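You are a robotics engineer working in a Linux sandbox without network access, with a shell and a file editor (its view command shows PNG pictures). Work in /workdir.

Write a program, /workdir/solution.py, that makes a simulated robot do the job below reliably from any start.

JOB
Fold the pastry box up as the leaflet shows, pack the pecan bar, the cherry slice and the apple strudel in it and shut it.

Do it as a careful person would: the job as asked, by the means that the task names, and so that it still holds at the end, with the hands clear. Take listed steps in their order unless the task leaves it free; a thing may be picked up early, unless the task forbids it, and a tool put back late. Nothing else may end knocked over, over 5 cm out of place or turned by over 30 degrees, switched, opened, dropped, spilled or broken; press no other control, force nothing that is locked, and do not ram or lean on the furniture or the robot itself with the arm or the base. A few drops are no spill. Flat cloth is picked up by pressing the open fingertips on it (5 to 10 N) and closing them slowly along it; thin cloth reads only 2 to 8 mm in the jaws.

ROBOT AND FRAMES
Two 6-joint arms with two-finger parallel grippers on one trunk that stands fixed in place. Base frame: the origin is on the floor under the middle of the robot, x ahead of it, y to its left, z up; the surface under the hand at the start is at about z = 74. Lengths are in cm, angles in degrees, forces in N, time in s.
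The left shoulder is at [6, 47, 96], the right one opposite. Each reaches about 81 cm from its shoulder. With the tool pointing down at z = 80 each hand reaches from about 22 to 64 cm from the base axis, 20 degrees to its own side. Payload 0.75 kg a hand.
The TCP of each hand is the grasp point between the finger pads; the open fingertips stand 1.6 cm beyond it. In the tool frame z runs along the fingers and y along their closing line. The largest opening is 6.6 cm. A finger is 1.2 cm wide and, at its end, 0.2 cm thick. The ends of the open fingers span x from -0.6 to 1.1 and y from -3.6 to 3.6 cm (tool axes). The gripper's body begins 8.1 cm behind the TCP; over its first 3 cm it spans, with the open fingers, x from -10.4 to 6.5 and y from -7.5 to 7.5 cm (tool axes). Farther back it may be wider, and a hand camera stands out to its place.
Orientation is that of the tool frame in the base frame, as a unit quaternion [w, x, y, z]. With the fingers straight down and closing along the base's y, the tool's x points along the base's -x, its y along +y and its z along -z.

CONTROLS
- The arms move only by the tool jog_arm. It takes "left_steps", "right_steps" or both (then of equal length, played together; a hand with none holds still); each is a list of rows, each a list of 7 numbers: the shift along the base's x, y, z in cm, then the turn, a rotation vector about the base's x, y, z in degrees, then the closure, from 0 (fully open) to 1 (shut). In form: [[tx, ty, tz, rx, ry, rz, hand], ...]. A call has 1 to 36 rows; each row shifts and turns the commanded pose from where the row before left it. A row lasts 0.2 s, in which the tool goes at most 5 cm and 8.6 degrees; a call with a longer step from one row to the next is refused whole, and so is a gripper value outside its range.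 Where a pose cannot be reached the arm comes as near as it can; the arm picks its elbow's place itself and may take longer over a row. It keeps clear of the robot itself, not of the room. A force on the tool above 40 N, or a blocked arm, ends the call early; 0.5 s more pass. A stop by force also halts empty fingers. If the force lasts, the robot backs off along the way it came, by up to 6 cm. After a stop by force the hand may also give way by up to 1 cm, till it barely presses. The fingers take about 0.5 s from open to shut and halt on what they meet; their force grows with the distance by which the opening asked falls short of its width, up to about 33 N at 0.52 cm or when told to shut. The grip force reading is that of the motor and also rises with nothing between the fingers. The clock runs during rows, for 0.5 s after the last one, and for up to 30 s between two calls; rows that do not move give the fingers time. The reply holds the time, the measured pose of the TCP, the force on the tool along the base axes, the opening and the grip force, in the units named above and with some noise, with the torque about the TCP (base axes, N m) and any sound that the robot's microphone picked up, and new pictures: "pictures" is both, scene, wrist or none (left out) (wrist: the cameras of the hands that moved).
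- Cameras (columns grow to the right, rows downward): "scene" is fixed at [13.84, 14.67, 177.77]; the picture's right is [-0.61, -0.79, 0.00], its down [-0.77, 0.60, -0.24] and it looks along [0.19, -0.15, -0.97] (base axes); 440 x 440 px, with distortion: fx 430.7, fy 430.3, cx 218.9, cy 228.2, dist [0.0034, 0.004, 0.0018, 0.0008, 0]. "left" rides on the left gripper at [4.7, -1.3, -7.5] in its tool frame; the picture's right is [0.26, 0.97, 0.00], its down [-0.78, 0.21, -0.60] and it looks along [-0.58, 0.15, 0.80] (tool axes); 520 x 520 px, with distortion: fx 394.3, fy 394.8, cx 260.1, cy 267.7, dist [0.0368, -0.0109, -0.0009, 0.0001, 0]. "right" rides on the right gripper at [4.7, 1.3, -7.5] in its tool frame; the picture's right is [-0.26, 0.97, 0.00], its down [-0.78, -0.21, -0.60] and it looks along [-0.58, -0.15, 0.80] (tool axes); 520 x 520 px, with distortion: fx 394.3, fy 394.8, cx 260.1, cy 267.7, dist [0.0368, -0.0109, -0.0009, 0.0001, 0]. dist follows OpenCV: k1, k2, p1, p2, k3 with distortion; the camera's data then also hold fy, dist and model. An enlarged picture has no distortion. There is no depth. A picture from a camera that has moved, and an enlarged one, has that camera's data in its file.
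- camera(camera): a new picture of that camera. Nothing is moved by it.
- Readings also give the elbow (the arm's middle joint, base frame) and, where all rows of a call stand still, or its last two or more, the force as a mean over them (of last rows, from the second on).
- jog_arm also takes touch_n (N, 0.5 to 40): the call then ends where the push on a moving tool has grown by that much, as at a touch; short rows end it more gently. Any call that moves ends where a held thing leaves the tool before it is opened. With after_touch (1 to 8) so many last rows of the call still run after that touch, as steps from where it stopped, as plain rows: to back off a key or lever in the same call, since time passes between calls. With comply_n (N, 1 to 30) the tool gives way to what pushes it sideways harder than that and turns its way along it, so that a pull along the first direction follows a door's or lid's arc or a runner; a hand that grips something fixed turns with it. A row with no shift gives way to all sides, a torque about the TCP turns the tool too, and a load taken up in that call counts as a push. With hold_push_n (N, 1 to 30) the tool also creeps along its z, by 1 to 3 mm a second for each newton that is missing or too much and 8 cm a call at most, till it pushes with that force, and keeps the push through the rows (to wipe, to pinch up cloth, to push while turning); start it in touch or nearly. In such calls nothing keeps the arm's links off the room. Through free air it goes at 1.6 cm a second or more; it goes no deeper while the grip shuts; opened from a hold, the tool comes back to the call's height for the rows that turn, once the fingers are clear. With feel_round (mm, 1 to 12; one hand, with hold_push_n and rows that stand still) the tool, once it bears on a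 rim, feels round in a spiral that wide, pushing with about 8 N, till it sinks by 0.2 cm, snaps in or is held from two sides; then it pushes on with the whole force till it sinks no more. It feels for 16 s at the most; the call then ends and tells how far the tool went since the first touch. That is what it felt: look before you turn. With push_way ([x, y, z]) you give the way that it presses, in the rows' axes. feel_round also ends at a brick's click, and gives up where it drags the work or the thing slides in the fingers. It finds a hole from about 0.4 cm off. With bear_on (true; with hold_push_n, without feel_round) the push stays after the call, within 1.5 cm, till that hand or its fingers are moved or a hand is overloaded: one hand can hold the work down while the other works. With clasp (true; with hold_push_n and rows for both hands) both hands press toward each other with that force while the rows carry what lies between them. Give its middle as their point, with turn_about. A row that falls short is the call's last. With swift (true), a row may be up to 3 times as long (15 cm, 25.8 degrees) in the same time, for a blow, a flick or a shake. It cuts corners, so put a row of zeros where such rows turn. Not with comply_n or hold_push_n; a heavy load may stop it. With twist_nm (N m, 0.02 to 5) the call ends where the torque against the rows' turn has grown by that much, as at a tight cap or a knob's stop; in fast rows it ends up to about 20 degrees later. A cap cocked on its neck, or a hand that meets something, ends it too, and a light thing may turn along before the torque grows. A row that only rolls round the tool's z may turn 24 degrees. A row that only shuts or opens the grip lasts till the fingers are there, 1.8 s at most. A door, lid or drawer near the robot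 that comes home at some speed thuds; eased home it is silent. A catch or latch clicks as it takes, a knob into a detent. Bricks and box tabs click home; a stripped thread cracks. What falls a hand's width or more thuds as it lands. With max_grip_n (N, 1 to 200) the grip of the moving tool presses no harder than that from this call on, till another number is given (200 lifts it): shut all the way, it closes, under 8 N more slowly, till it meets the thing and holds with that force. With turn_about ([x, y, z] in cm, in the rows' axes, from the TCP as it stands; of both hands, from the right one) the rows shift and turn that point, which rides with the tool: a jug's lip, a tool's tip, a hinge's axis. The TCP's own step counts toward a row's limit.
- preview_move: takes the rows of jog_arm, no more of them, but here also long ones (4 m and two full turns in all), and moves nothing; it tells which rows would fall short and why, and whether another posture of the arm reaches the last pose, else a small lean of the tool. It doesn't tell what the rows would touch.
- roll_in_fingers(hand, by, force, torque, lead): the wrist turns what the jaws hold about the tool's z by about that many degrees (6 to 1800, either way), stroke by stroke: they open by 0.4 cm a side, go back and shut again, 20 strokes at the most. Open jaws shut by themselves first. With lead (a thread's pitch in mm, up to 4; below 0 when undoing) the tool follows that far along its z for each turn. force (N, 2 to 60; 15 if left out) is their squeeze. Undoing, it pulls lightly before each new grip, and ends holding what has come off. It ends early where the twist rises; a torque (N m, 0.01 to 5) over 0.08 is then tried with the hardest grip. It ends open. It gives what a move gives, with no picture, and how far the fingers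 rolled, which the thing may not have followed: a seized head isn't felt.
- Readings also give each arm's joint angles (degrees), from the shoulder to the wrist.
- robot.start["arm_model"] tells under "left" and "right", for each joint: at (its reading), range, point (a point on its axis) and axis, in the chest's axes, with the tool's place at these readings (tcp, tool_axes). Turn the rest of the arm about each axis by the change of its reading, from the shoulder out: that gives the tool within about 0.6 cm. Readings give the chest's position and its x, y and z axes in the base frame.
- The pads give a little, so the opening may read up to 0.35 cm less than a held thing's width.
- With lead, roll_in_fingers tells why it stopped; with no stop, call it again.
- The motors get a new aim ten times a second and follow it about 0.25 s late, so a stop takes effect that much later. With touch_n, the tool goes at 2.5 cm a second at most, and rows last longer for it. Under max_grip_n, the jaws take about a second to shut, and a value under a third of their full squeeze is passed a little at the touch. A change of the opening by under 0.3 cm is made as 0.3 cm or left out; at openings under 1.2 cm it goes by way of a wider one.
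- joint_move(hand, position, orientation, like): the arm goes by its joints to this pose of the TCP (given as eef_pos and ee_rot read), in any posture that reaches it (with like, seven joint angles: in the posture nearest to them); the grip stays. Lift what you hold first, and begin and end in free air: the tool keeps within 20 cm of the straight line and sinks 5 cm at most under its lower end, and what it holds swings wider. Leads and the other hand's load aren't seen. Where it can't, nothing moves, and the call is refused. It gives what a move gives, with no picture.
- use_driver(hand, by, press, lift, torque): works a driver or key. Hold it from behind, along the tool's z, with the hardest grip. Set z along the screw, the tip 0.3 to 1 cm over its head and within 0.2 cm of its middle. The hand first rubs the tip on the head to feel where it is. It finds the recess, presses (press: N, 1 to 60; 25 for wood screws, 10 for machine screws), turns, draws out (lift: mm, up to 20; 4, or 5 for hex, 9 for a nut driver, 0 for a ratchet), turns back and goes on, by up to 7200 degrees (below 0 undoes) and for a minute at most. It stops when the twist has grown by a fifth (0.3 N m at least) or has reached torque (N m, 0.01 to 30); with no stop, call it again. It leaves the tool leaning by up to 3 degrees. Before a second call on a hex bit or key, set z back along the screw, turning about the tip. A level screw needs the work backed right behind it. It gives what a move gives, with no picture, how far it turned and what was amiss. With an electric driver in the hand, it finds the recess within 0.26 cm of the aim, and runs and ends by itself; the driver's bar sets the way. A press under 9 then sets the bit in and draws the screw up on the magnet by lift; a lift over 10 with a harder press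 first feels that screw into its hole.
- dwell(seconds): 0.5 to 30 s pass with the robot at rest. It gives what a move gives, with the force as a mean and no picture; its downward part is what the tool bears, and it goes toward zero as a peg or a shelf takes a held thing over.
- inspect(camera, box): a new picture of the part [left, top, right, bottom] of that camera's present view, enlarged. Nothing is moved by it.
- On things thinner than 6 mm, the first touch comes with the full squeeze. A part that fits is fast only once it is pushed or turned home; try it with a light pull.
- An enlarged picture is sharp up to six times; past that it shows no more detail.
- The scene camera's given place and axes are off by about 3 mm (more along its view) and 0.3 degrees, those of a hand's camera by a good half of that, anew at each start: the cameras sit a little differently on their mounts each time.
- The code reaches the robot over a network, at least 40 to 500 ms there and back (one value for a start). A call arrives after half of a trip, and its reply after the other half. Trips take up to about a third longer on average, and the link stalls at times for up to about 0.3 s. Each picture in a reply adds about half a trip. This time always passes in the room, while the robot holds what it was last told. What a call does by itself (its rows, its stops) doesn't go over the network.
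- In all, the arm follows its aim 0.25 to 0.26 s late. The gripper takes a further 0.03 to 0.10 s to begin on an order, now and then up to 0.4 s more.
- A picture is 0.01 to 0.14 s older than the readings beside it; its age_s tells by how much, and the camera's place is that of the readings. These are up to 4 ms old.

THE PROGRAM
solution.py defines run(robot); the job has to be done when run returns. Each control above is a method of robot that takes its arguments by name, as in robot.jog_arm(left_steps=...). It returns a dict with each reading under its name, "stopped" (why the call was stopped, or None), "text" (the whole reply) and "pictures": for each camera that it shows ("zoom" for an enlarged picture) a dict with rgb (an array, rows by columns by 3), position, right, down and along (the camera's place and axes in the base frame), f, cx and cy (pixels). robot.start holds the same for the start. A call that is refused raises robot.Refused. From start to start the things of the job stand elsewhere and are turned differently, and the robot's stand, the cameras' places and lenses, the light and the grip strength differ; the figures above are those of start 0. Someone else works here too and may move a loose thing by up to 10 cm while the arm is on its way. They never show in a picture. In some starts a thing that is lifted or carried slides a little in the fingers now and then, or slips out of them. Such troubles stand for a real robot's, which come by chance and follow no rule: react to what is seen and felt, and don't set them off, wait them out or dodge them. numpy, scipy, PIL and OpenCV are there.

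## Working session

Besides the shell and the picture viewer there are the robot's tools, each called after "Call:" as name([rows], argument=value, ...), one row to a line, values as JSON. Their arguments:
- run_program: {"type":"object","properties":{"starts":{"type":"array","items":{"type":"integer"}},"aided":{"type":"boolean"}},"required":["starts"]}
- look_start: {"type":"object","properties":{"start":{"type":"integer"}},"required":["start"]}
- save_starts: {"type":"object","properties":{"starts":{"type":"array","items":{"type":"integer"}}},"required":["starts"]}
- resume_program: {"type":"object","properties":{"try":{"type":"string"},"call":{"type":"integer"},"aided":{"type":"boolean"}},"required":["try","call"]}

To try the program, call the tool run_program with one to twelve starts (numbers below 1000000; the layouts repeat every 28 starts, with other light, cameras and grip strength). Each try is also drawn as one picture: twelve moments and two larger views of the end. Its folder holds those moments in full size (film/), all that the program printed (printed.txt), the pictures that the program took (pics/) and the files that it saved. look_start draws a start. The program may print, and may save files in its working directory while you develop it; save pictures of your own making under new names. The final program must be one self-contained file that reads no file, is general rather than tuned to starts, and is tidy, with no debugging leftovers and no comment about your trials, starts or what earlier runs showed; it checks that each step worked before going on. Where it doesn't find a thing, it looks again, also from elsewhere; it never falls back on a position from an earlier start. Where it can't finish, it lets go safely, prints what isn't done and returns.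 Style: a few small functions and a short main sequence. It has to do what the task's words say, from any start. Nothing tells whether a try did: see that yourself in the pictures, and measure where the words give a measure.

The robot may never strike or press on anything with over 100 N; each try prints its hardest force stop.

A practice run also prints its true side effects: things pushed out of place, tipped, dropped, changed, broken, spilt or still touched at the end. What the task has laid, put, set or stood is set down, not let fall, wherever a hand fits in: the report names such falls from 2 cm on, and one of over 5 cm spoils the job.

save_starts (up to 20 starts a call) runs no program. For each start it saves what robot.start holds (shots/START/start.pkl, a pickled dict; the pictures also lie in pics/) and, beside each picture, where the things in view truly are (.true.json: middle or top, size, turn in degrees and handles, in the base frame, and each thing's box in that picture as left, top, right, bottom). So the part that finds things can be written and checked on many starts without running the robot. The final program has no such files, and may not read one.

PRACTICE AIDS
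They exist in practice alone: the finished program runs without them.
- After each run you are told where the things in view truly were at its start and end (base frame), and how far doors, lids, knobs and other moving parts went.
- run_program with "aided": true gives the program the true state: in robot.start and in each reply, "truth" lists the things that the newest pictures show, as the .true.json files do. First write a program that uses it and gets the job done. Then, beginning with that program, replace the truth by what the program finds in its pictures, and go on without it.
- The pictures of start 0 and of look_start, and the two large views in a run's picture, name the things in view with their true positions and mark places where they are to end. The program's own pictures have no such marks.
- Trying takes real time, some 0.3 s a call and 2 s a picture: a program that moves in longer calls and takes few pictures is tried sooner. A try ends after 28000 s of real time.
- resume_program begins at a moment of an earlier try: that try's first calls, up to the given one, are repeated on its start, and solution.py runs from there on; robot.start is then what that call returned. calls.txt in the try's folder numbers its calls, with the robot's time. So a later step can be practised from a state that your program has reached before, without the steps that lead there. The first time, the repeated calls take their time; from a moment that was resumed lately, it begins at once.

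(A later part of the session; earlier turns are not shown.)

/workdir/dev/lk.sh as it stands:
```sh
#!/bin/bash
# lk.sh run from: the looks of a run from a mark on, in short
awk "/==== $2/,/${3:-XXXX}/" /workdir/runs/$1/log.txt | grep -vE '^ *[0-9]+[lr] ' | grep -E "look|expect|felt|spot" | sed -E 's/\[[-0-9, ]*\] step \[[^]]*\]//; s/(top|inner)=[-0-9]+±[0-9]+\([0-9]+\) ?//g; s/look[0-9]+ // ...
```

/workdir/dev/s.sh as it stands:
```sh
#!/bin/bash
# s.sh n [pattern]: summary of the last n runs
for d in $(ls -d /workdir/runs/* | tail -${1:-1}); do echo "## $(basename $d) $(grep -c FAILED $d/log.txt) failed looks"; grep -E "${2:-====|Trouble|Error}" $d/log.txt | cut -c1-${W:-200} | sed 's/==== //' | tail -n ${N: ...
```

Call:
run_program(starts=[2,3,7,19,4,12,1,10], aided=true)

```text
start 2: the program ran to its end; ended at 1644 s after 842 calls; force stops 1, the hardest at 40 N; side effects: none; picture: runs/092_start2/film.png
truly, at the start (base frame, cm): pastry box middle [39.3, 11.8, 74.1], turned -11.0 degrees; pecan bar middle [43.8, -25.0, 75.6], turned 165.0 degrees; pastry box inside top [39.3, 11.9, 74.3], turned -11.0 degrees; cherry slice middle [36.6, -23.2, 75.5], turned 165.0 degrees; apple strudel middle [29.5, -21.4, 75.8], turned 163.0 degrees; baking tray middle [36.6, -23.2, 74.5], turned 166.0 degrees; pastry box left front ear middle [26.7, 2.6, 74.1], turned to -0.0 degrees (shut 90.0, open 0.0); pastry box left side middle [28.8, 13.8, 74.1], turned to 0.0 degrees (shut 90.0, open 0.0); pastry box front wall middle [37.2, 0.8, 74.1], turned to -0.0 degrees (shut 90.0, open 0.0); pastry box wall top middle [36.7, -1.7, 74.1], turned to -0.0 degrees (shut 90.0, open 0.0); pastry box inner wall middle [36.2, -4.2, 74.1], turned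 to -0.0 degrees (shut 90.0, open 0.0); pastry box left back ear middle [31.0, 24.7, 74.1], turned to 0.0 degrees (shut 90.0, open 0.0); pastry box right front ear middle [47.6, -1.5, 74.1], turned to -0.0 degrees (shut 90.0, open 0.0); pastry box back wall middle [41.4, 22.7, 74.1], turned to -0.0 degrees (shut 90.0, open 0.0); pastry box right side middle [49.8, 9.7, 74.1], turned to 0.0 degrees (shut 90.0, open 0.0); pastry box right back ear middle [51.9, 20.7, 74.1], turned to 0.0 degrees (shut 90.0, open 0.0)
truly, at the end (base frame, cm): pastry box middle [40.7, 2.4, 74.1], turned 1.0 degrees; pastry box inside top [40.7, 2.5, 74.3], turned 1.0 degrees; baking tray middle [36.6, -23.2, 74.5], turned 166.0 degrees; pastry box back wall middle [40.5, 11.2, 76.4], turned to 90.8 degrees (shut 90.0, open 0.0); pastry box wall top middle [40.9, -6.2, 78.7], turned to 80.0 degrees (shut 90.0, open 0.0); pastry box front wall middle [40.9, -6.6, 76.4], turned to 89.5 degrees (shut 90.0, open 0.0); pastry box inner wall middle [40.9, -5.9, 76.6], turned to 99.0 degrees (shut 90.0, open 0.0); pastry box lid middle [40.7, 2.8, 78.3], turned to 91.5 degrees (shut 90.0, open 0.0); pastry box left lid wing middle [32.6, 2.4, 76.6], turned to 87.6 degrees (shut 90.0, open 0.0); pastry box left side middle [32.3, 2.2, 76.4], turned to 89.6 degrees (shut 90.0, open 0.0); pastry box right lid wing middle [48.7, 2.8, 76.6], turned to 87.6 degrees (shut 90.0, open 0.0)
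truly, parts that move: pastry box left front ear turns from 90 (shut) to 0 (open) degrees: -0 at the start, -0.4 to 172 on the way, 89.6 at the end; pastry box left side turns from 90 (shut) to 0 (open) degrees: 0 at the start, 0 to 134.3 on the way, 89.6 at the end; pastry box front wall turns from 90 (shut) to 0 (open) degrees: -0 at the start, -0.1 to 92 on the way, 89.5 at the end; pastry box wall top turns from 90 (shut) to 0 (open) degrees: -0 at the start, -0 to 80.2 on the way, 80 at the end; pastry box inner wall turns from 90 (shut) to 0 (open) degrees: -0 at the start, -0.1 to 121.9 on the way, 99 at the end; pastry box left back ear turns from 90 (shut) to 0 (open) degrees: 0 at the start, -0.4 to 172 on the way, 96.2 at the end; pastry box right front ear turns from 90 (shut) to 0 (open) degrees: -0 at the start, -1.4 to 172 on the way, 89.6 at the end; pastry box back wall turns from 90 (shut) to 0 (open) degrees: -0 at the start, -1.5 to 90.9 on the way, 90.8 at the end

start 3: the program ran to its end; ended at 1503 s after 826 calls; force stops 0; side effects: none; picture: runs/092_start3/film.png
truly, at the start (base frame, cm): pastry box middle [40.9, 9.1, 74.1], turned -43.0 degrees; pecan bar middle [57.4, -26.8, 75.6], turned -139.0 degrees; pastry box inside top [41.0, 9.2, 74.3], turned -43.0 degrees; cherry slice middle [51.9, -31.7, 75.5], turned -139.0 degrees; apple strudel middle [46.3, -36.6, 75.8], turned -141.0 degrees; pastry box wall top middle [31.5, -0.9, 74.1], turned to -0.0 degrees (shut 90.0, open 0.0); pastry box inner wall middle [29.7, -2.8, 74.1], turned to -0.0 degrees (shut 90.0, open 0.0); pastry box front wall middle [33.3, 1.0, 74.1], turned to -0.0 degrees (shut 90.0, open 0.0); pastry box left front ear middle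 [25.3, 8.1, 74.1], turned to -0.0 degrees (shut 90.0, open 0.0); pastry box right front ear middle [40.8, -6.5, 74.1], turned to -0.0 degrees (shut 90.0, open 0.0); pastry box left side middle [33.2, 16.4, 74.1], turned to 0.0 degrees (shut 90.0, open 0.0); pastry box right side middle [48.7, 1.8, 74.1], turned to 0.0 degrees (shut 90.0, open 0.0); baking tray middle [51.9, -31.7, 74.5], turned -138.0 degrees; pastry box back wall middle [48.6, 17.2, 74.1], turned to -0.0 degrees (shut 90.0, open 0.0); pastry box left back ear middle [40.8, 24.5, 74.1], turned to 0.0 degrees (shut 90.0, open 0.0); pastry box right back ear middle [56.3, 9.9, 74.1], turned to 0.0 degrees (shut 90.0, open 0.0)
truly, at the end (base frame, cm): pastry box middle [42.0, 1.5, 74.1], turned -3.0 degrees; pastry box inside top [42.0, 1.6, 74.3], turned -3.0 degrees; baking tray middle [51.9, -31.7, 74.5], turned -138.0 degrees; pastry box left back ear middle [36.5, 9.9, 76.4], turned to 99.4 degrees (shut 90.0, open 0.0); pastry box wall top middle [41.6, -7.1, 78.7], turned to 87.0 degrees (shut 90.0, open 0.0); pastry box back wall middle [42.5, 10.3, 76.4], turned to 90.8 degrees (shut 90.0, open 0.0); pastry box front wall middle [41.6, -7.5, 76.4], turned to 89.4 degrees (shut 90.0, open 0.0); pastry box inner wall middle [41.6, -6.8, 76.5], turned to 92.1 degrees (shut 90.0, open 0.0); pastry box left lid wing middle [34.0, 2.1, 76.6], turned to 87.6 degrees (shut 90.0, open 0.0); pastry box left side middle [33.6, 1.9, 76.4], turned to 89.7 degrees (shut 90.0, open 0.0); pastry box lid middle [42.0, 1.9, 78.3], turned to 91.4 degrees (shut 90.0, open 0.0)
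truly, parts that move: pastry box wall top turns from 90 (shut) to 0 (open) degrees: -0 at the start, -0.1 to 88.6 on the way, 87 at the end; pastry box inner wall turns from 90 (shut) to 0 (open) degrees: -0 at the start, -0.1 to 122.6 on the way, 92.1 at the end; pastry box front wall turns from 90 (shut) to 0 (open) degrees: -0 at the start, -0.1 to 92.8 on the way, 89.4 at the end; pastry box left front ear turns from 90 (shut) to 0 (open) degrees: -0 at the start, -1.3 to 172 on the way, 89.6 at the end; pastry box right front ear turns from 90 (shut) to 0 (open) degrees: -0 at the start, -1.2 to 172 on the way, 89.6 at the end; pastry box left side turns from 90 (shut) to 0 (open) degrees: 0 at the start, 0 to 134.9 on the way, 89.7 at the end; pastry box right side turns from 90 (shut) to 0 (open) degrees: 0 at the start, 0 to 134.8 on the way, 89.7 at the end; pastry box back wall turns from 90 (shut) to 0 (open) degrees: -0 at the start, -1.4 to 91 on the way, 90.8 at the end

start 7: the program ran to its end; ended at 1787 s after 948 calls; force stops 0; side effects: none; picture: runs/092_start7/film.png
truly, at the start (base frame, cm): pastry box middle [50.9, 16.6, 74.1], turned 3.0 degrees; pecan bar middle [55.7, -25.0, 75.6], turned 57.0 degrees; pastry box inside top [50.9, 16.8, 74.3], turned 3.0 degrees; cherry slice middle [59.7, -18.8, 75.5], turned 57.0 degrees; apple strudel middle [63.7, -12.6, 75.8], turned 55.0 degrees; pastry box left side middle [40.2, 15.9, 74.1], turned to 0.0 degrees (shut 90.0, open 0.0); pastry box left front ear middle [40.9, 4.5, 74.1], turned to -0.0 degrees (shut 90.0, open 0.0); pastry box left back ear middle [39.6, 27.0, 74.1], turned to 0.0 degrees (shut 90.0, open 0.0); pastry box front wall middle [51.6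, 5.4, 74.1], turned to -0.0 degrees (shut 90.0, open 0.0); pastry box wall top middle [51.7, 2.8, 74.1], turned to -0.0 degrees (shut 90.0, open 0.0); pastry box inner wall middle [51.9, 0.3, 74.1], turned to -0.0 degrees (shut 90.0, open 0.0); pastry box back wall middle [50.2, 27.7, 74.1], turned to -0.0 degrees (shut 90.0, open 0.0); baking tray middle [59.7, -18.8, 74.5], turned 57.0 degrees; pastry box left lid wing middle [39.9, 38.1, 74.1], turned to 0.0 degrees (shut 90.0, open 0.0); pastry box right side middle [61.5, 17.2, 74.1], turned to 0.0 degrees (shut 90.0, open 0.0); pastry box right front ear middle [62.2, 5.8, 74.1], turned to -0.0 degrees (shut 90.0, open 0.0)
truly, at the end (base frame, cm): pastry box middle [41.0, 3.1, 74.1], turned 2.0 degrees; pecan bar middle [45.9, 3.1, 75.5], turned -179.0 degrees; pastry box inside top [41.0, 3.2, 74.3], turned 2.0 degrees; cherry slice middle [41.3, 3.4, 75.4], turned -179.0 degrees; apple strudel middle [64.8, -10.1, 75.8], turned 58.0 degrees; pastry box left lid wing middle [32.4, 25.0, 75.9], turned to 86.6 degrees (shut 90.0, open 0.0); pastry box lid flap middle [40.2, 33.1, 76.0], turned to 93.8 degrees (shut 90.0, open 0.0); pastry box lid middle [40.4, 24.9, 74.2], turned to -0.0 degrees (shut 90.0, open 0.0); pastry box right lid wing middle [49.0, 25.4, 75.8], turned to 68.9 degrees (shut 90.0, open 0.0); pastry box left back ear middle [34.9, 11.3, 76.4], turned to 94.3 degrees (shut 90.0, open 0.0); pastry box back wall middle [40.7, 14.2, 74.1], turned to 0.0 degrees (shut 90.0, open 0.0); pastry box right back ear middle [46.7, 11.7, 76.4], turned to 93.1 degrees (shut 90.0, open 0.0); pastry box wall top middle [41.2, -5.5, 78.7], turned to 88.1 degrees (shut 90.0, open 0.0); pastry box left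 side middle [32.6, 2.8, 76.4], turned to 89.0 degrees (shut 90.0, open 0.0); pastry box front wall middle [41.2, -5.9, 76.4], turned to 89.3 degrees (shut 90.0, open 0.0); pastry box inner wall middle [41.2, -5.2, 76.5], turned to 91.0 degrees (shut 90.0, open 0.0)
truly, parts that move: pastry box left side turns from 90 (shut) to 0 (open) degrees: 0 at the start, 0 to 135.5 on the way, 89 at the end; pastry box left front ear turns from 90 (shut) to 0 (open) degrees: -0 at the start, -2.2 to 172 on the way, 89.6 at the end; pastry box left back ear turns from 90 (shut) to 0 (open) degrees: 0 at the start, -2.2 to 172 on the way, 94.3 at the end; pastry box front wall turns from 90 (shut) to 0 (open) degrees: -0 at the start, -0.1 to 92.7 on the way, 89.3 at the end; pastry box wall top turns from 90 (shut) to 0 (open) degrees: -0 at the start, -0 to 89.1 on the way, 88.1 at the end; pastry box inner wall turns from 90 (shut) to 0 (open) degrees: -0 at the start, -0.1 to 122.9 on the way, 91 at the end; pastry box back wall turns from 90 (shut) to 0 (open) degrees: -0 at the start, -1.4 to 0.1 on the way, 0 at the end; pastry box left lid wing turns from 90 (shut) to 0 (open) degrees: 0 at the start, 0 to 156.2 on the way, 86.6 at the end

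start 19: the program ran to its end; ended at 1828 s after 927 calls; force stops 0; side effects: none; picture: runs/092_start19/film.png
truly, at the start (base frame, cm): pastry box middle [36.5, 18.1, 74.1], turned -6.0 degrees; pecan bar middle [35.0, -9.5, 75.6], turned -15.0 degrees; pastry box inside top [36.5, 18.2, 74.3], turned -6.0 degrees; cherry slice middle [42.2, -11.4, 75.5], turned -15.0 degrees; apple strudel middle [49.4, -13.2, 75.8], turned -17.0 degrees; baking tray middle [42.2, -11.4, 74.5], turned -15.0 degrees; pastry box inner wall middle [34.9, 1.8, 74.1], turned to -0.0 degrees (shut 90.0, open 0.0); pastry box wall top middle [35.1, 4.4, 74.1], turned to -0.0 degrees (shut 90.0, open 0.0); pastry box right front ear middle [45.9, 5.6, 74.1], turned to -0.0 degrees (shut 90.0, open 0.0); pastry box left side middle [25.9, 19.1, 74.1], turned to 0.0 degrees (shut 90.0, open 0.0); pastry box front wall middle [35.4, 6.9, 74.1], turned to -0.0 degrees (shut 90.0, open 0.0); pastry box left front ear middle [24.7, 7.8, 74.1], turned to -0.0 degrees (shut 90.0, open 0.0); pastry box back wall middle [37.6, 29.2, 74.1], turned to -0.0 degrees (shut 90.0, open 0.0); pastry box right side middle [47.1, 17.0, 74.1], turned to 0.0 degrees (shut 90.0, open 0.0); pastry box left back ear middle [27.0, 30.2, 74.1], turned to 0.0 degrees (shut 90.0, open 0.0); pastry box right back ear middle [48.2, 28.1, 74.1], turned to 0.0 degrees (shut 90.0, open 0.0)
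truly, at the end (base frame, cm): pastry box middle [42.0, 8.4, 74.1], turned -11.0 degrees; pastry box inside top [42.0, 8.6, 74.3], turned -11.0 degrees; pastry box back wall middle [43.6, 17.1, 76.4], turned to 90.7 degrees (shut 90.0, open 0.0); pastry box left lid wing middle [34.1, 10.1, 76.6], turned to 87.6 degrees (shut 90.0, open 0.0); pastry box left side middle [33.7, 10.0, 76.4], turned to 89.5 degrees (shut 90.0, open 0.0); pastry box lid middle [42.0, 8.8, 78.3], turned to 91.4 degrees (shut 90.0, open 0.0); baking tray middle [42.2, -11.4, 74.5], turned -15.0 degrees; pastry box right lid wing middle [49.9, 7.1, 76.6], turned to 87.6 degrees (shut 90.0, open 0.0); pastry box right side middle [50.2, 6.9, 76.4], turned to 89.5 degrees (shut 90.0, open 0.0); pastry box wall top middle [40.4, 0.0, 78.7], turned to 77.8 degrees (shut 90.0, open 0.0); pastry box front wall middle [40.3, -0.4, 76.4], turned to 89.5 degrees (shut 90.0, open 0.0); pastry box inner wall middle [40.4, 0.3, 76.6], turned to 101.1 degrees (shut 90.0, open 0.0)
truly, parts that move: pastry box inner wall turns from 90 (shut) to 0 (open) degrees: -0 at the start, -0.1 to 131.9 on the way, 101.1 at the end; pastry box wall top turns from 90 (shut) to 0 (open) degrees: -0 at the start, -0.3 to 79.8 on the way, 77.8 at the end; pastry box right front ear turns from 90 (shut) to 0 (open) degrees: -0 at the start, -0 to 172 on the way, 89.6 at the end; pastry box left side turns from 90 (shut) to 0 (open) degrees: 0 at the start, 0 to 134.2 on the way, 89.5 at the end; pastry box front wall turns from 90 (shut) to 0 (open) degrees: -0 at the start, -0.1 to 90.6 on the way, 89.5 at the end; pastry box left front ear turns from 90 (shut) to 0 (open) degrees: -0 at the start, -0.2 to 172 on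 the way, 89.6 at the end; pastry box back wall turns from 90 (shut) to 0 (open) degrees: -0 at the start, -1.7 to 90.9 on the way, 90.7 at the end; pastry box right side turns from 90 (shut) to 0 (open) degrees: 0 at the start, 0 to 127.5 on the way, 89.5 at the end

start 4: the program ran to its end; ended at 2906 s after 1666 calls; force stops 1, the hardest at 47 N; side effects: none; picture: runs/092_start4/film.png
truly, at the start (base frame, cm): pastry box middle [31.2, 8.5, 74.1], turned -6.0 degrees; pecan bar middle [42.4, -25.1, 75.6], turned 4.0 degrees; pastry box inside top [31.2, 8.7, 74.3], turned -6.0 degrees; cherry slice middle [49.8, -24.6, 75.5], turned 4.0 degrees; apple strudel middle [57.2, -24.0, 75.8], turned 2.0 degrees; baking tray middle [49.8, -24.6, 74.5], turned 4.0 degrees; pastry box right side middle [41.8, 7.4, 74.1], turned to 0.0 degrees (shut 90.0, open 0.0); pastry box front wall middle [30.1, -2.6, 74.1], turned to -0.0 degrees (shut 90.0, open 0.0); pastry box back wall middle [32.4, 19.6, 74.1], turned to -0.0 degrees (shut 90.0, open 0.0); pastry box right front ear middle [40.7, -4.0, 74.1], turned to -0.0 degrees (shut 90.0, open 0.0); pastry box right back ear middle [43.0, 18.5, 74.1], turned to 0.0 degrees (shut 90.0, open 0.0); pastry box wall top middle [29.8, -5.2, 74.1], turned to -0.0 degrees (shut 90.0, open 0.0); pastry box left side middle [20.6, 9.6, 74.1], turned to 0.0 degrees (shut 90.0, open 0.0); pastry box inner wall middle [29.6, -7.7, 74.1], turned to -0.0 degrees (shut 90.0, open 0.0); pastry box left back ear middle [21.8, 20.6, 74.1], turned to 0.0 degrees (shut 90.0, open 0.0); pastry box left front ear middle [19.5, -1.8, 74.1], turned to -0.0 degrees (shut 90.0, open 0.0)
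truly, at the end (base frame, cm): pastry box middle [44.6, 1.3, 74.1], turned -1.0 degrees; pecan bar middle [42.4, -25.1, 75.6], turned 4.0 degrees; cherry slice middle [49.8, -24.6, 75.5], turned 4.0 degrees; apple strudel middle [57.2, -24.0, 75.8], turned 2.0 degrees; pastry box left lid wing middle [36.9, 23.5, 75.9], turned to 86.1 degrees (shut 90.0, open 0.0); pastry box lid flap middle [45.1, 31.4, 76.0], turned to 92.8 degrees (shut 90.0, open 0.0); pastry box lid middle [44.9, 23.1, 74.1], turned to 0.0 degrees (shut 90.0, open 0.0); baking tray middle [49.8, -24.6, 74.5], turned 4.0 degrees; pastry box left back ear middle [38.8, 9.8, 76.4], turned to 93.3 degrees (shut 90.0, open 0.0); pastry box back wall middle [44.7, 12.5, 74.1], turned to -0.0 degrees (shut 90.0, open 0.0); pastry box right lid wing middle [54.6, 23.2, 74.2], turned to 0.0 degrees (shut 90.0, open 0.0); pastry box front wall middle [44.4, -7.7, 76.4], turned to 89.3 degrees (shut 90.0, open 0.0); pastry box right back ear middle [50.6, 9.6, 76.4], turned to 93.3 degrees (shut 90.0, open 0.0); pastry box left side middle [36.1, 1.4, 76.4], turned to 89.0 degrees (shut 90.0, open 0.0)
truly, parts that move: pastry box right side turns from 90 (shut) to 0 (open) degrees: 0 at the start, 0 to 129.6 on the way, 89 at the end; pastry box front wall turns from 90 (shut) to 0 (open) degrees: -0 at the start, -0.1 to 94.5 on the way, 89.3 at the end; pastry box back wall turns from 90 (shut) to 0 (open) degrees: -0 at the start, -1.6 to 0.3 on the way, -0 at the end; pastry box right front ear turns from 90 (shut) to 0 (open) degrees: -0 at the start, -0.5 to 172 on the way, 89.6 at the end; pastry box right back ear turns from 90 (shut) to 0 (open) degrees: 0 at the start, -0.5 to 172 on the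 way, 93.3 at the end; pastry box wall top turns from 90 (shut) to 0 (open) degrees: -0 at the start, -0 to 89.6 on the way, 88 at the end; pastry box left side turns from 90 (shut) to 0 (open) degrees: 0 at the start, 0 to 134.8 on the way, 89 at the end; pastry box inner wall turns from 90 (shut) to 0 (open) degrees: -0 at the start, -0 to 131 on the way, 91.1 at the end

start 12: the program ran to its end; ended at 1914 s after 918 calls; force stops 0; side effects: none; picture: runs/092_start12/film.png
truly, at the start (base frame, cm): pastry box middle [46.0, 18.5, 74.1], turned -2.0 degrees; pecan bar middle [42.7, -21.4, 75.6], turned 134.0 degrees; pastry box inside top [46.0, 18.6, 74.3], turned -2.0 degrees; cherry slice middle [37.5, -16.1, 75.5], turned 134.0 degrees; apple strudel middle [32.4, -10.8, 75.8], turned 132.0 degrees; baking tray middle [37.5, -16.1, 74.5], turned 134.0 degrees; pastry box left side middle [35.3, 18.9, 74.1], turned to 0.0 degrees (shut 90.0, open 0.0); pastry box left front ear middle [34.9, 7.5, 74.1], turned to -0.0 degrees (shut 90.0, open 0.0); pastry box front wall middle [45.5, 7.3, 74.1], turned to -0.0 degrees (shut 90.0, open 0.0); pastry box wall top middle [45.4, 4.7, 74.1], turned to -0.0 degrees (shut 90.0, open 0.0); pastry box left back ear middle [35.8, 30.0, 74.1], turned to 0.0 degrees (shut 90.0, open 0.0); pastry box inner wall middle [45.3, 2.2, 74.1], turned to -0.0 degrees (shut 90.0, open 0.0); pastry box back wall middle [46.4, 29.6, 74.1], turned to -0.0 degrees (shut 90.0, open 0.0); pastry box right side middle [56.6, 18.0, 74.1], turned to 0.0 degrees (shut 90.0, open 0.0); pastry box right front ear middle [56.2, 6.6, 74.1], turned to -0.0 degrees (shut 90.0, open 0.0); pastry box left lid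 wing middle [37.2, 41.0, 74.1], turned to 0.0 degrees (shut 90.0, open 0.0)
truly, at the end (base frame, cm): pastry box inside top [41.6, 7.3, 74.3], turned -7.0 degrees; baking tray middle [37.5, -16.1, 74.5], turned 134.0 degrees; pastry box back wall middle [42.8, 16.0, 76.4], turned to 90.8 degrees (shut 90.0, open 0.0); pastry box left lid wing middle [33.7, 8.4, 76.7], turned to 87.6 degrees (shut 90.0, open 0.0); pastry box left side middle [33.3, 8.3, 76.4], turned to 89.4 degrees (shut 90.0, open 0.0); pastry box lid middle [41.7, 7.6, 78.5], turned to 90.6 degrees (shut 90.0, open 0.0); pastry box wall top middle [40.5, -1.4, 78.7], turned to 87.5 degrees (shut 90.0, open 0.0); pastry box front wall middle [40.5, -1.7, 76.4], turned to 89.3 degrees (shut 90.0, open 0.0); pastry box right lid wing middle [49.6, 6.3, 76.7], turned to 87.6 degrees (shut 90.0, open 0.0); pastry box inner wall middle [40.5, -1.0, 76.5], turned to 91.6 degrees (shut 90.0, open 0.0); pastry box right side middle [50.0, 6.1, 76.4], turned to 89.4 degrees (shut 90.0, open 0.0)
truly, parts that move: pastry box left side turns from 90 (shut) to 0 (open) degrees: 0 at the start, 0 to 135 on the way, 89.4 at the end; pastry box left front ear turns from 90 (shut) to 0 (open) degrees: -0 at the start, -1.3 to 172 on the way, 89.6 at the end; pastry box front wall turns from 90 (shut) to 0 (open) degrees: -0 at the start, -0.1 to 90.6 on the way, 89.3 at the end; pastry box wall top turns from 90 (shut) to 0 (open) degrees: -0 at the start, -0.5 to 89.1 on the way, 87.5 at the end; pastry box left back ear turns from 90 (shut) to 0 (open) degrees: 0 at the start, -1.4 to 172 on the way, 97.6 at the end; pastry box inner wall turns from 90 (shut) to 0 (open) degrees: -0 at the start, -0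 to 125.6 on the way, 91.6 at the end; pastry box back wall turns from 90 (shut) to 0 (open) degrees: -0 at the start, -1.5 to 90.9 on the way, 90.8 at the end; pastry box right side turns from 90 (shut) to 0 (open) degrees: 0 at the start, 0 to 130.5 on the way, 89.4 at the end

start 1: the program ran to its end; ended at 2973 s after 1626 calls; force stops 3, the hardest at 40 N; side effects: none; picture: runs/092_start1/film.png
truly, at the start (base frame, cm): pastry box middle [47.7, 18.9, 74.1], turned 6.0 degrees; pecan bar middle [64.5, -15.1, 75.6], turned -179.0 degrees; pastry box inside top [47.7, 19.1, 74.3], turned 6.0 degrees; cherry slice middle [57.1, -15.3, 75.5], turned -179.0 degrees; apple strudel middle [49.7, -15.6, 75.8], turned 179.0 degrees; pastry box left side middle [37.1, 17.8, 74.1], turned to 0.0 degrees (shut 90.0, open 0.0); pastry box left front ear middle [38.3, 6.4, 74.1], turned to -0.0 degrees (shut 90.0, open 0.0); pastry box front wall middle [48.9, 7.8, 74.1], turned to -0.0 degrees (shut 90.0, open 0.0); pastry box left back ear middle [36.0, 28.8, 74.1], turned to 0.0 degrees (shut 90.0, open 0.0); pastry box wall top middle [49.1, 5.2, 74.1], turned to -0.0 degrees (shut 90.0, open 0.0); pastry box inner wall middle [49.4, 2.7, 74.1], turned to -0.0 degrees (shut 90.0, open 0.0); pastry box back wall middle [46.5, 30.0, 74.1], turned to -0.0 degrees (shut 90.0, open 0.0); pastry box right side middle [58.3, 20.0, 74.1], turned to 0.0 degrees (shut 90.0, open 0.0); pastry box right front ear middle [59.5, 8.7, 74.1], turned to -0.0 degrees (shut 90.0, open 0.0); pastry box left lid wing middle [35.7, 39.9, 74.1], turned to 0.0 degrees (shut 90.0, open 0.0); pastry box right back ear middle [57.1, 31.1, 74.1], turned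 to 0.0 degrees (shut 90.0, open 0.0)
truly, at the end (base frame, cm): pastry box middle [35.9, 4.5, 74.2], turned 5.0 degrees; pecan bar middle [64.5, -15.1, 75.6], turned -179.0 degrees; pastry box inside top [35.9, 4.6, 74.3], turned 5.0 degrees; cherry slice middle [57.1, -15.3, 75.5], turned -179.0 degrees; apple strudel middle [49.7, -15.6, 75.8], turned 179.0 degrees; pastry box lid flap middle [33.2, 34.5, 76.0], turned to 92.2 degrees (shut 90.0, open 0.0); pastry box left lid wing middle [25.9, 25.8, 75.9], turned to 84.8 degrees (shut 90.0, open 0.0); pastry box lid middle [34.0, 26.2, 74.1], turned to 0.0 degrees (shut 90.0, open 0.0); pastry box right lid wing middle [43.6, 27.4, 74.2], turned to 0.1 degrees (shut 90.0, open 0.0); pastry box left back ear middle [29.3, 12.3, 76.4], turned to 94.1 degrees (shut 90.0, open 0.0); pastry box back wall middle [34.9, 15.6, 74.1], turned to -0.0 degrees (shut 90.0, open 0.0); pastry box right back ear middle [41.0, 13.4, 76.4], turned to 93.3 degrees (shut 90.0, open 0.0); pastry box wall top middle [36.7, -4.1, 78.7], turned to 81.0 degrees (shut 90.0, open 0.0); pastry box left side middle [27.5, 3.7, 76.4], turned to 89.2 degrees (shut 90.0, open 0.0); pastry box inner wall middle [36.6, -3.7, 76.5], turned to 98.0 degrees (shut 90.0, open 0.0); pastry box right side middle [44.3, 5.2, 76.4], turned to 88.7 degrees (shut 90.0, open 0.0)
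truly, parts that move: pastry box left side turns from 90 (shut) to 0 (open) degrees: 0 at the start, 0 to 134.3 on the way, 89.2 at the end; pastry box left front ear turns from 90 (shut) to 0 (open) degrees: -0 at the start, -0.4 to 172 on the way, 89.6 at the end; pastry box front wall turns from 90 (shut) to 0 (open) degrees: -0 at the start, -0.2 to 92.9 on the way, 89.4 at the end; pastry box left back ear turns from 90 (shut) to 0 (open) degrees: 0 at the start, -0.4 to 172 on the way, 94.1 at the end; pastry box wall top turns from 90 (shut) to 0 (open) degrees: -0 at the start, -0.1 to 81.5 on the way, 81 at the end; pastry box inner wall turns from 90 (shut) to 0 (open) degrees: -0 at the start, -0 to 124.3 on the way, 98 at the end; pastry box back wall turns from 90 (shut) to 0 (open) degrees: -0 at the start, -1.6 to 0.2 on the way, -0 at the end; pastry box right side turns from 90 (shut) to 0 (open) degrees: 0 at the start, 0 to 137.5 on the way, 88.7 at the end

start 10: the program ran to its end; ended at 1646 s after 900 calls; force stops 0; side effects: none; picture: runs/092_start10/film.png
truly, at the start (base frame, cm): pastry box middle [43.9, -1.4, 74.1], turned -16.0 degrees; pecan bar middle [35.3, -30.3, 75.6], turned -25.0 degrees; pastry box inside top [43.9, -1.2, 74.3], turned -16.0 degrees; cherry slice middle [42.1, -33.3, 75.5], turned -25.0 degrees; apple strudel middle [48.8, -36.3, 75.8], turned -27.0 degrees; pastry box left side middle [33.6, 1.6, 74.1], turned to 0.0 degrees (shut 90.0, open 0.0); pastry box left back ear middle [36.8, 12.3, 74.1], turned to 0.0 degrees (shut 90.0, open 0.0); pastry box left front ear middle [30.4, -9.3, 74.1], turned to -0.0 degrees (shut 90.0, open 0.0); pastry box back wall middle [47.0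, 9.3, 74.1], turned to -0.0 degrees (shut 90.0, open 0.0); pastry box front wall middle [40.7, -12.1, 74.1], turned to -0.0 degrees (shut 90.0, open 0.0); pastry box wall top middle [40.0, -14.6, 74.1], turned to -0.0 degrees (shut 90.0, open 0.0); pastry box inner wall middle [39.2, -17.0, 74.1], turned to -0.0 degrees (shut 90.0, open 0.0); pastry box right side middle [54.1, -4.4, 74.1], turned to 0.0 degrees (shut 90.0, open 0.0); pastry box left lid wing middle [40.8, 22.6, 74.1], turned to 0.0 degrees (shut 90.0, open 0.0); baking tray middle [42.1, -33.3, 74.5], turned -24.0 degrees; pastry box right back ear middle [57.2, 6.2, 74.1], turned to 0.0 degrees (shut 90.0, open 0.0)
truly, at the end (base frame, cm): pastry box middle [41.5, 2.2, 74.1], turned 2.0 degrees; pastry box inside top [41.5, 2.4, 74.3], turned 2.0 degrees; baking tray middle [42.1, -33.3, 74.5], turned -24.0 degrees; pastry box back wall middle [41.2, 11.1, 76.4], turned to 90.7 degrees (shut 90.0, open 0.0); pastry box wall top middle [41.8, -6.4, 78.7], turned to 88.4 degrees (shut 90.0, open 0.0); pastry box front wall middle [41.8, -6.7, 76.4], turned to 89.3 degrees (shut 90.0, open 0.0); pastry box inner wall middle [41.7, -6.0, 76.5], turned to 90.7 degrees (shut 90.0, open 0.0); pastry box lid flap middle [41.7, -5.5, 76.2], turned to 92.4 degrees (shut 90.0, open 0.0); pastry box left lid wing middle [33.5, 2.2, 76.6], turned to 87.6 degrees (shut 90.0, open 0.0); pastry box lid middle [41.5, 2.7, 78.3], turned to 91.6 degrees (shut 90.0, open 0.0); pastry box left side middle [33.1, 2.0, 76.4], turned to 89.5 degrees (shut 90.0, open 0.0); pastry box right lid wing middle [49.5, 2.7, 76.6], turned to 87.6 degrees (shut 90.0, open 0.0)
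truly, parts that move: pastry box left side turns from 90 (shut) to 0 (open) degrees: 0 at the start, 0 to 131.2 on the way, 89.5 at the end; pastry box left back ear turns from 90 (shut) to 0 (open) degrees: 0 at the start, 0 to 172 on the way, 94.2 at the end; pastry box left front ear turns from 90 (shut) to 0 (open) degrees: -0 at the start, -0.1 to 172 on the way, 89.6 at the end; pastry box back wall turns from 90 (shut) to 0 (open) degrees: -0 at the start, -1.6 to 90.9 on the way, 90.7 at the end; pastry box front wall turns from 90 (shut) to 0 (open) degrees: -0 at the start, -0.1 to 90.7 on the way, 89.3 at the end; pastry box wall top turns from 90 (shut) to 0 (open) degrees: -0 at the start, -0 to 89.6 on the way, 88.4 at the end; pastry box inner wall turns from 90 (shut) to 0 (open) degrees: -0 at the start, -0.1 to 126.6 on the way, 90.7 at the end; pastry box right side turns from 90 (shut) to 0 (open) degrees: 0 at the start, 0 to 127.1 on the way, 89.5 at the end
```

```bash
cd /workdir/dev; W=170 N=14 ./s.sh 8 | sed -E 's/ (left|front|back)=.*//' 
```

```text
## 092_start1 0 failed looks
get_bearings call 18 t=35.3  @47.7,18.9,6
fold_sides call 296 t=558.2
fold_all_ears call 446 t=888.5 inner=14.3
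lifted call 459 t=920.7
placed call 475 t=956.2
clicked call 520 t=1064.1
fold_front call 540 t=1097.3
TROUBLE 1004 the right wing panel does not stay up Traceback (most recent call last):|  File "solution.py", line 1597, in attempt|    return step(cell)|  File "solut
TROUBLE 1312 the right wing panel does not stay up Traceback (most recent call last):|  File "solution.py", line 1597, in attempt|    return step(cell)|  File "solut
TROUBLE 1616 the right wing panel does not stay up Traceback (most recent call last):|  File "solution.py", line 1597, in attempt|    return step(cell)|  File "solut
GAVE UP the right wing panel does not stay up
end call 1626 t 2972.3
## 092_start10 0 failed looks
get_bearings call 16 t=27.5  @43.9,-1.4,-16
fold_sides call 214 t=365.6
fold_all_ears call 368 t=672.3 inner=26.6
lifted call 382 t=703.1
placed call 398 t=737.2
clicked call 478 t=892.6
fold_front call 501 t=929.0
crease_lid call 763 t=1351.2
pack_pastries call 839 t=1490.1
raised call 865 t=1556.2
shut_box call 898 t=1635.2
end call 900 t 1645.8
## 092_start12 0 failed looks
get_bearings call 19 t=36.6  @46.0,18.5,-2
fold_sides call 205 t=397.1
fold_all_ears call 355 t=742.6 inner=28.6
lifted call 383 t=812.0
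placed call 399 t=851.1
clicked call 473 t=1020.2
fold_front call 497 t=1064.3
crease_lid call 780 t=1593.1
pack_pastries call 861 t=1747.4
raised call 886 t=1818.4
shut_box call 916 t=1902.6
end call 918 t 1913.5
## 092_start19 0 failed looks
get_bearings call 18 t=34.3  @36.5,18.1,-6
fold_sides call 202 t=375.6
fold_all_ears call 385 t=758.5 inner=31.8
lifted call 414 t=825.0
placed call 430 t=860.4
clicked call 512 t=1027.3
fold_front call 527 t=1051.7
crease_lid call 784 t=1513.2
pack_pastries call 868 t=1663.5
raised call 893 t=1732.1
shut_box call 925 t=1816.4
end call 927 t 1827.2
## 092_start2 0 failed looks
get_bearings call 16 t=31.5  @39.3,11.8,-11
fold_sides call 197 t=349.6
fold_all_ears call 351 t=677.1 inner=18.0
lifted call 363 t=707.2
placed call 379 t=742.2
clicked call 428 t=845.7
fold_front call 452 t=887.3
crease_lid call 704 t=1338.2
pack_pastries call 784 t=1482.3
raised call 810 t=1552.3
shut_box call 840 t=1632.9
end call 842 t 1643.7
## 092_start3 0 failed looks
get_bearings call 16 t=29.0  @40.9,9.1,-43
fold_sides call 219 t=362.5
fold_all_ears call 350 t=628.4 inner=12.8
lifted call 362 t=657.0
placed call 378 t=690.2
clicked call 418 t=779.5
fold_front call 438 t=813.6
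crease_lid call 692 t=1222.1
pack_pastries call 766 t=1351.0
raised call 790 t=1413.6
shut_box call 824 t=1492.0
end call 826 t 1502.6
## 092_start4 0 failed looks
get_bearings call 16 t=29.5  @31.2,8.5,-6
fold_sides call 204 t=366.4
fold_all_ears call 379 t=723.4 inner=21.1
lifted call 394 t=756.9
placed call 410 t=791.3
clicked call 455 t=899.3
fold_front call 478 t=938.7
TROUBLE 1081 the right wing panel does not stay up Traceback (most recent call last):|  File "solution.py", line 1597, in attempt|    return step(cell)|  File "solut
TROUBLE 1398 the right wing panel does not stay up Traceback (most recent call last):|  File "solution.py", line 1597, in attempt|    return step(cell)|  File "solut
TROUBLE 1656 the right wing panel does not stay up Traceback (most recent call last):|  File "solution.py", line 1597, in attempt|    return step(cell)|  File "solut
GAVE UP the right wing panel does not stay up
end call 1666 t 2905.9
## 092_start7 0 failed looks
get_bearings call 18 t=35.2  @50.9,16.6,3
fold_sides call 244 t=440.2
fold_all_ears call 375 t=722.6 inner=13.6
lifted call 389 t=755.2
placed call 405 t=788.3
clicked call 445 t=881.6
fold_front call 468 t=921.7
crease_lid call 745 t=1402.9
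TROUBLE 845 the right hand cannot reach 308, in take_pastry|    R, lay = pastry_axes(cell, name, middle, yaw)|             ~~~~~~~~~~~^^^^^^^^^^^^^^^^^^^^^^^^^|  Fil
TROUBLE 901 the right hand cannot reach 308, in take_pastry|    R, lay = pastry_axes(cell, name, middle, yaw)|             ~~~~~~~~~~~^^^^^^^^^^^^^^^^^^^^^^^^^|  Fil
TROUBLE 938 the right hand cannot reach 308, in take_pastry|    R, lay = pastry_axes(cell, name, middle, yaw)|             ~~~~~~~~~~~^^^^^^^^^^^^^^^^^^^^^^^^^|  Fil
GAVE UP the right hand cannot reach
end call 948 t 1786.7
```

```bash
cd /workdir/dev; ./lk.sh 092_start1 fold_front TROUBLE | cut -c1-330; echo; echo; ./lk.sh 092_start4 fold_front TROUBLE | cut -c1-330
```

```text
543 q=0.60 190 err [ 0.5 -0. 0.3] 555 q=0.64 197 err [ 0.6 -0. 0.6] 557 q=0.77 63 err [0.6 0. 0.7] 
exp flap 20 583 q=0.75 143 err [0.5 0.2 0.1] flap=20±4(15) 585 q=0.79 63 err [0.5 0.1 0.2] flap=16±3(15) 
exp flap 36 610 q=0.69 159 err [ 0.6 0.1 -0. ] flap=38±2(34) 612 q=0.76 97 err [ 0.6 0. -0. ] flap=37±2(34) 
exp flap 98 636 q=0.71 158 err [0.6 0.1 0. ] flap=95±1(92) 638 q=0.64 63 err [ 0.5 0.1 -0. ] flap=95±1(92) 
exp left wing 2 659 q=0.70 180 err [0.5 0.2 0.1] flap=95±1(92) LW=-1±7(0) 661 q=0.63 61 err [0.5 0.1 0.2] flap=95±0(92) LW=1±3(0) 
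exp left wing 21 680 q=0.71 188 err [0.5 0.2 0.1] flap=95±0(92) LW=17±5(16) 682 q=0.69 68 err [0.5 0.1 0.1] flap=95±0(92) LW=16±3(16) 
exp left wing 30 706 q=0.63 179 err [ 0.5 0.2 -0.2] flap=95±0(92) LW=31±3(33) 708 q=0.63 85 err [ 0.6 0.1 -0.3] flap=95±0(92) LW=31±2(33) 
exp left wing 87 733 q=0.68 174 err [0.5 0.2 0.7] flap=95±0(92) 735 q=0.60 176 err [0.6 0.2 0.6] flap=95±0(92) 
exp right wing 2 755 q=0.65 175 err [0.6 0.2 1. ] flap=95±0(92) RW=1±3(0) 757 q=0.61 180 err [0.5 0.2 0.8] flap=95±0(92) RW=0±2(0) 
exp right wing 2 776 q=0.65 175 err [0.6 0.2 0.3] flap=95±0(92) RW=1±3(0) 778 q=0.60 178 err [0.5 0.2 0.1] flap=95±0(92) RW=1±2(0) 
exp right wing 2 797 q=0.65 173 err [0.7 0.2 0.4] flap=95±0(92) RW=1±3(0) 799 q=0.61 182 err [0.6 0.2 0.2] flap=95±0(92) RW=1±2(0) 
exp right wing 2 818 q=0.65 174 err [0.5 0.2 0.5] flap=95±0(92) RW=1±3(0) 820 q=0.62 183 err [0.5 0.3 0.4] flap=95±0(92) RW=0±2(0) 
exp right wing 2 840 q=0.65 172 err [0.5 0.2 0.9] flap=95±0(92) RW=1±3(0) 842 q=0.62 183 err [0.5 0.2 0.7] flap=95±0(92) RW=1±2(0) 
exp right wing 2 864 q=0.64 165 err [0.6 0.2 0.1] flap=95±0(92) RW=1±3(0) 866 q=0.62 180 err [ 0.5 0.2 -0.1] flap=95±0(92) RW=0±2(0) 
exp right wing 2 887 q=0.64 160 err [0.6 0.2 0.6] flap=95±0(92) RW=0±3(0) 889 q=0.62 185 err [0.6 0.2 0.5] flap=95±0(92) RFE=88±1(90) RW=0±2(0) 
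exp right wing 2 910 q=0.65 170 err [ 0.6 0.1 -0.1] flap=95±0(92) RFE=88±1(90) RW=1±3(0) 912 q=0.62 182 err [ 0.6 0.2 -0.3] flap=95±0(92) RFE=88±1(90) RW=0±2(0) 
exp right wing 2 934 q=0.66 157 err [0.6 0.1 0.8] flap=95±0(92) RFE=88±1(90) RW=1±3(0) 936 q=0.62 181 err [0.5 0.2 0.6] flap=95±0(92) RFE=88±1(90) RW=0±2(0) 
exp right wing 2 957 q=0.64 163 err [0.6 0.2 0.1] flap=95±0(92) RFE=88±1(90) RW=1±3(0) 959 q=0.63 184 err [0.6 0.1 0. ] flap=95±0(92) RFE=88±1(90) RW=0±2(0) 
exp right wing 2 981 q=0.66 165 err [0.6 0.1 0.7] flap=95±0(92) RFE=88±1(90) RW=0±3(0) 983 q=0.62 184 err [0.6 0.1 0.6] flap=95±0(92) RFE=88±1(90) RW=-0±2(0) 
exp right wing 2 1004 q=0.67 166 err [0.5 0.1 0.1] flap=95±0(92) RFE=88±1(90) RW=0±3(0)


481 q=0.63 196 err [-0.4 -0.1 0.1] 493 q=0.61 189 err [-0.4 -0.1 -0.5] 495 q=0.78 64 err [-0.4 -0.1 -0.4] 
exp flap 14 520 q=0.76 156 err [-0.4 -0. -0.1] flap=14±6(13) 522 q=0.79 64 err [-0.4 -0.1 -0.1] flap=13±3(13) 
exp flap 34 548 q=0.71 165 err [-0.4 -0. 0.1] flap=37±2(33) 550 q=0.78 100 err [-0.5 -0.1 0.1] flap=36±2(33) 
exp flap 98 574 q=0.69 160 err [-0.4 -0. 0.1] flap=95±1(93) 576 q=0.71 69 err [-0.4 -0.1 0.1] flap=96±1(93) 
exp left wing 2 597 q=0.65 179 err [-0.5 0. -0.1] flap=95±1(93) LW=-1±7(0) 599 q=0.71 70 err [-0.5 -0. -0.1] flap=96±1(93) LW=0±2(0) 
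exp left wing 2 618 q=0.66 181 err [-0.5 -0.1 -0.3] flap=96±0(93) LW=-1±7(0) 620 q=0.71 69 err [-0.5 -0.1 -0.3] flap=96±0(93) LW=-0±2(0) 
exp left wing 0 641 q=0.66 177 err [-0.4 0. -0.3] flap=96±0(93) LW=-2±6(0) 643 q=0.72 71 err [-0.4 -0. -0.4] flap=96±0(93) LW=-0±2(0) 
exp left wing 2 662 q=0.65 177 err [-0.4 0. -0.4] flap=96±0(93) LW=-1±7(0) 664 q=0.71 69 err [-0.4 -0. -0.4] flap=96±0(93) LW=0±2(0) 
exp left wing 2 683 q=0.65 176 err [-0.4 -0. -0.7] flap=96±0(93) LW=0±7(0) 685 q=0.69 68 err [-0.4 -0.1 -0.7] flap=96±0(93) LW=0±2(0) 
exp left wing 2 706 q=0.66 175 err [-0.5 -0. -0.6] flap=96±0(93) LW=-1±7(0) 708 q=0.70 70 err [-0.5 -0. -0.6] flap=96±0(93) LW=-0±2(0) 
exp left wing 2 727 q=0.66 179 err [-0.4 0. 0.1] flap=96±0(93) LW=-1±7(1) 729 q=0.72 70 err [-0.5 0. 0.1] flap=96±0(93) LW=1±2(1) 
exp left wing 21 752 q=0.67 185 err [-0.5 0. 0.2] flap=96±0(93) LW=17±4(16) 754 q=0.71 70 err [-0.5 -0. 0.2] flap=96±0(93) LW=17±3(16) 
exp left wing 37 777 q=0.65 186 err [-0.6 -0.1 0.1] flap=96±0(93) LW=41±2(40) 779 q=0.65 92 err [-0.5 -0. 0.1] flap=96±0(93) 
exp left wing 87 803 q=0.68 179 err [-0.5 -0. -0.1] flap=96±0(93) 805 q=0.63 191 err [-0.6 -0.1 -0.1] flap=96±0(93) 
exp right wing 2 827 q=0.69 187 err [-0.3 0. 0.3] flap=95±0(93) RW=-0±3(0) 829 q=0.63 191 err [-0.5 -0. 0.2] flap=95±0(93) RW=-0±2(0) 
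exp right wing 1 851 q=0.69 181 err [-0.4 -0. -0.3] flap=95±0(93) RW=0±3(0) 853 q=0.62 188 err [-0.5 -0.1 -0.4] flap=95±0(93) RW=-0±2(0) 
exp right wing 2 873 q=0.69 186 err [-0.4 0.1 -0.2] flap=95±0(93) RW=0±3(0) 875 q=0.63 192 err [-0.5 -0. -0.3] flap=95±0(93) RW=0±2(0) 
exp right wing 2 897 q=0.68 181 err [-0.5 0. 0. ] flap=95±0(93) RW=-0±3(0) 899 q=0.63 194 err [-0.5 0. -0.1] flap=95±0(93) RW=-0±2(0) 
exp right wing 2 921 q=0.69 176 err [-0.4 0. -0.1] flap=95±0(93) RW=0±3(0) 923 q=0.64 196 err [-0.5 -0. -0.2] flap=95±0(93) RW=-0±2(0) 
exp right wing 2 945 q=0.68 177 err [-0.4 -0. 0.4] flap=95±0(93) RW=1±3(0) 947 q=0.64 194 err [-0.5 -0.1 0.3] flap=95±0(93) RW=0±2(0) 
exp right wing 2 967 q=0.67 175 err [-0.4 -0. -0.4] flap=95±0(93) RW=1±3(0) 969 q=0.63 190 err [-0.4 -0.1 -0.5] flap=95±0(93) RW=0±2(0) 
exp right wing 2 989 q=0.68 181 err [-0.4 0.1 -0.2] flap=95±0(93) RW=1±3(0) 991 q=0.63 193 err [-0.5 0. -0.3] flap=95±0(93) RW=0±2(0) 
exp right wing 2 1015 q=0.67 158 err [-0.4 -0. 0.1] flap=95±0(93) RW=1±3(0) 1017 q=0.64 195 err [-0.5 -0.1 -0.1] flap=95±0(93) RW=0±2(0) 
exp right wing 2 1037 q=0.67 178 err [-0.5 0.1 0.4] flap=95±0(93) RW=0±3(0) 1039 q=0.64 195 err [-0.5 0. 0.2] flap=95±0(93) RW=0±2(0) 
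exp right wing 2 1059 q=0.67 172 err [-0.4 0. 0.1] flap=95±0(93) RW=1±3(0) 1061 q=0.65 201 err [-0.5 -0. -0.1] flap=95±0(93) RW=0±2(0) 
exp right wing 2 1081 q=0.66 182 err [-0.5 0.1 0.1] flap=95±0(93) RW=0±3(0)
```

```bash
cd /workdir/runs; grep -E '^ *(73[6-9]|74[0-9]|75[0-3]|75[8-9]|76[0-9]|77[0-4])[lr] ' 092_start1/log.txt | cut -c1-150; echo; grep -E '^ *(80[6-9]|81[0-9]|82[0-5])[lr] ' 092_start4/log.txt | cut -c1-150
```

```text
736l 8.9,22.9,1.5 e0.1,-0.1,0.4 F3,-1,3 w6.55/0   
737l 8.8,22.9,1.1 e0.0,-0.1,0.0 F3,-1,3 w6.55/0   
738l 8.9,22.9,0.4 e0.1,-0.0,0.1 F3,-1,4 w6.55/0   
739l 8.8,23.0,0.3 e0.0,-0.0,-0.0 F-2,1,26 w6.47/0   
740l 8.8,23.0,0.3 e0.0,-0.0,-0.1 F-5,2,25 w6.51/0   
741l 8.8,23.0,0.2 e0.0,-0.0,-0.0 F-7,3,25 w6.51/0   
742l 8.8,23.0,0.2 e0.0,-0.0,-0.1 F-6,3,25 w6.51/0   
743l 8.8,23.0,0.1 e0.0,-0.0,-0.1 F-7,1,25 w6.53/0   
744l 8.8,23.0,0.1 e0.0,-0.0,-0.0 F-8,3,24 w6.51/0   
745l 8.8,23.0,0.1 e-0.0,-0.0,-0.0 F6,-0,20 w6.43/0   
746l 8.4,23.0,0.1 e-0.1,0.0,-0.0 F12,-3,19 w6.09/13   
747l 8.5,23.0,0.5 e-0.0,0.0,-0.0 F15,-5,24 w6.07/13  RW=10.6 
748l 7.4,23.0,0.5 e-1.0,-0.0,-0.2 F1,1,33 w4.05/1   
749l 8.4,23.0,0.8 e-0.3,-0.0,-0.0 F-11,5,20 w6.59/0   
750l 8.4,23.0,0.7 e-0.4,-0.0,-0.0 F-10,5,13 w6.59/0   
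751l 8.9,22.9,0.7 e-0.3,-0.1,-0.0 F-10,4,4 w6.59/0   
752l 9.0,23.0,6.3 e-0.2,-0.0,-0.4 F-0,-1,-5 w6.59/0   
753l 9.2,23.0,12.0 e-0.0,-0.0,-0.5 F0,-1,-5 w6.59/0   
758l 8.8,23.0,1.0 e-0.0,-0.0,-0.1 F2,-2,4 w6.59/0   
759l 8.7,23.0,0.3 e-0.1,0.0,-0.0 F-4,2,8 w6.59/0   
760l 8.7,23.0,0.3 e-0.1,0.0,-0.1 F-2,1,26 w6.55/0   
761l 8.7,23.0,0.2 e-0.1,0.0,-0.1 F-7,3,25 w6.55/0   
762l 8.7,23.0,0.2 e-0.1,0.0,-0.1 F-8,3,26 w6.57/0   
763l 8.7,23.0,0.1 e-0.1,0.0,-0.1 F-8,3,24 w6.59/0   
764l 8.7,23.0,0.1 e-0.1,0.0,-0.1 F-9,4,26 w6.59/0   
765l 8.8,23.0,0.1 e-0.0,0.0,-0.0 F-10,5,25 w6.51/0   
766l 8.8,23.0,0.1 e-0.0,0.0,-0.0 F13,-3,22 w6.51/0   
767l 8.6,23.0,0.1 e0.0,0.0,-0.0 F14,-3,18 w6.19/14   
768l 8.5,23.0,0.5 e-0.0,0.0,-0.0 F15,-4,20 w6.15/13  RW=10.7 
769l 7.5,23.0,0.5 e-1.0,0.0,-0.3 F-1,2,32 w3.99/1   
770l 8.5,23.0,0.8 e-0.3,0.0,-0.0 F-7,3,16 w6.57/0   
771l 8.5,23.0,0.7 e-0.2,0.0,-0.1 F-12,4,15 w6.59/1   
772l 8.8,23.0,0.7 e-0.2,-0.0,-0.0 F-9,5,4 w6.59/0   
773l 8.9,23.0,6.2 e-0.1,-0.0,-0.5 F-0,0,-5 w6.59/0   
774l 9.0,23.0,11.9 e-0.0,-0.0,-0.6 F0,-0,-5 w6.59/0   

806l 8.9,23.1,1.3 e0.1,0.1,0.2 F1,-1,3 w6.60/0   
807l 8.8,23.2,1.0 e-0.0,0.2,-0.1 F-11,4,2 w6.60/0   
808l 9.0,22.8,1.2 e0.2,-0.2,0.1 F5,-2,-3 w6.60/0   
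809l 8.9,23.0,1.2 e0.1,-0.1,0.1 F9,-4,-4 w6.60/0   
810l 8.6,23.0,0.2 e-0.2,0.0,-0.1 F-3,1,3 w6.60/0   
811l 8.6,23.0,0.2 e-0.2,0.0,-0.2 F4,-2,27 w6.57/0   
812l 8.6,23.0,0.1 e-0.2,0.0,-0.2 F-7,2,24 w6.57/0   
813l 8.6,23.0,0.1 e-0.2,0.0,-0.2 F-5,1,24 w6.57/0   
814l 8.6,23.0,0.1 e-0.2,0.0,-0.2 F-6,2,24 w6.57/0   
815l 8.6,23.1,0.0 e-0.2,0.1,-0.2 F-6,2,23 w6.57/0   
816l 8.6,23.0,-0.0 e-0.2,0.0,-0.1 F-9,3,24 w6.54/0   
817l 8.6,23.0,0.0 e-0.2,0.0,-0.1 F9,-2,22 w6.51/0   
818l 8.4,23.0,0.0 e-0.2,0.0,-0.1 F14,-4,17 w6.18/15   
819l 8.4,23.0,0.4 e-0.2,0.0,-0.1 F14,-5,22 w6.12/13  RW=10.6 
820l 7.3,23.0,0.4 e-1.1,-0.0,-0.3 F-1,2,30 w3.99/1   
821l 8.2,23.0,0.7 e-0.5,0.0,-0.2 F-11,4,19 w6.60/0   
822l 8.3,23.0,0.6 e-0.5,0.0,-0.1 F-13,6,14 w6.60/0   
823l 8.9,22.9,0.7 e-0.2,-0.1,0.0 F-6,3,2 w6.60/0   
824l 9.0,23.0,6.4 e-0.1,0.0,-0.3 F0,-0,-6 w6.60/0   
825l 9.1,23.1,12.1 e-0.1,0.1,-0.3 F1,-1,-6 w6.60/0   
```

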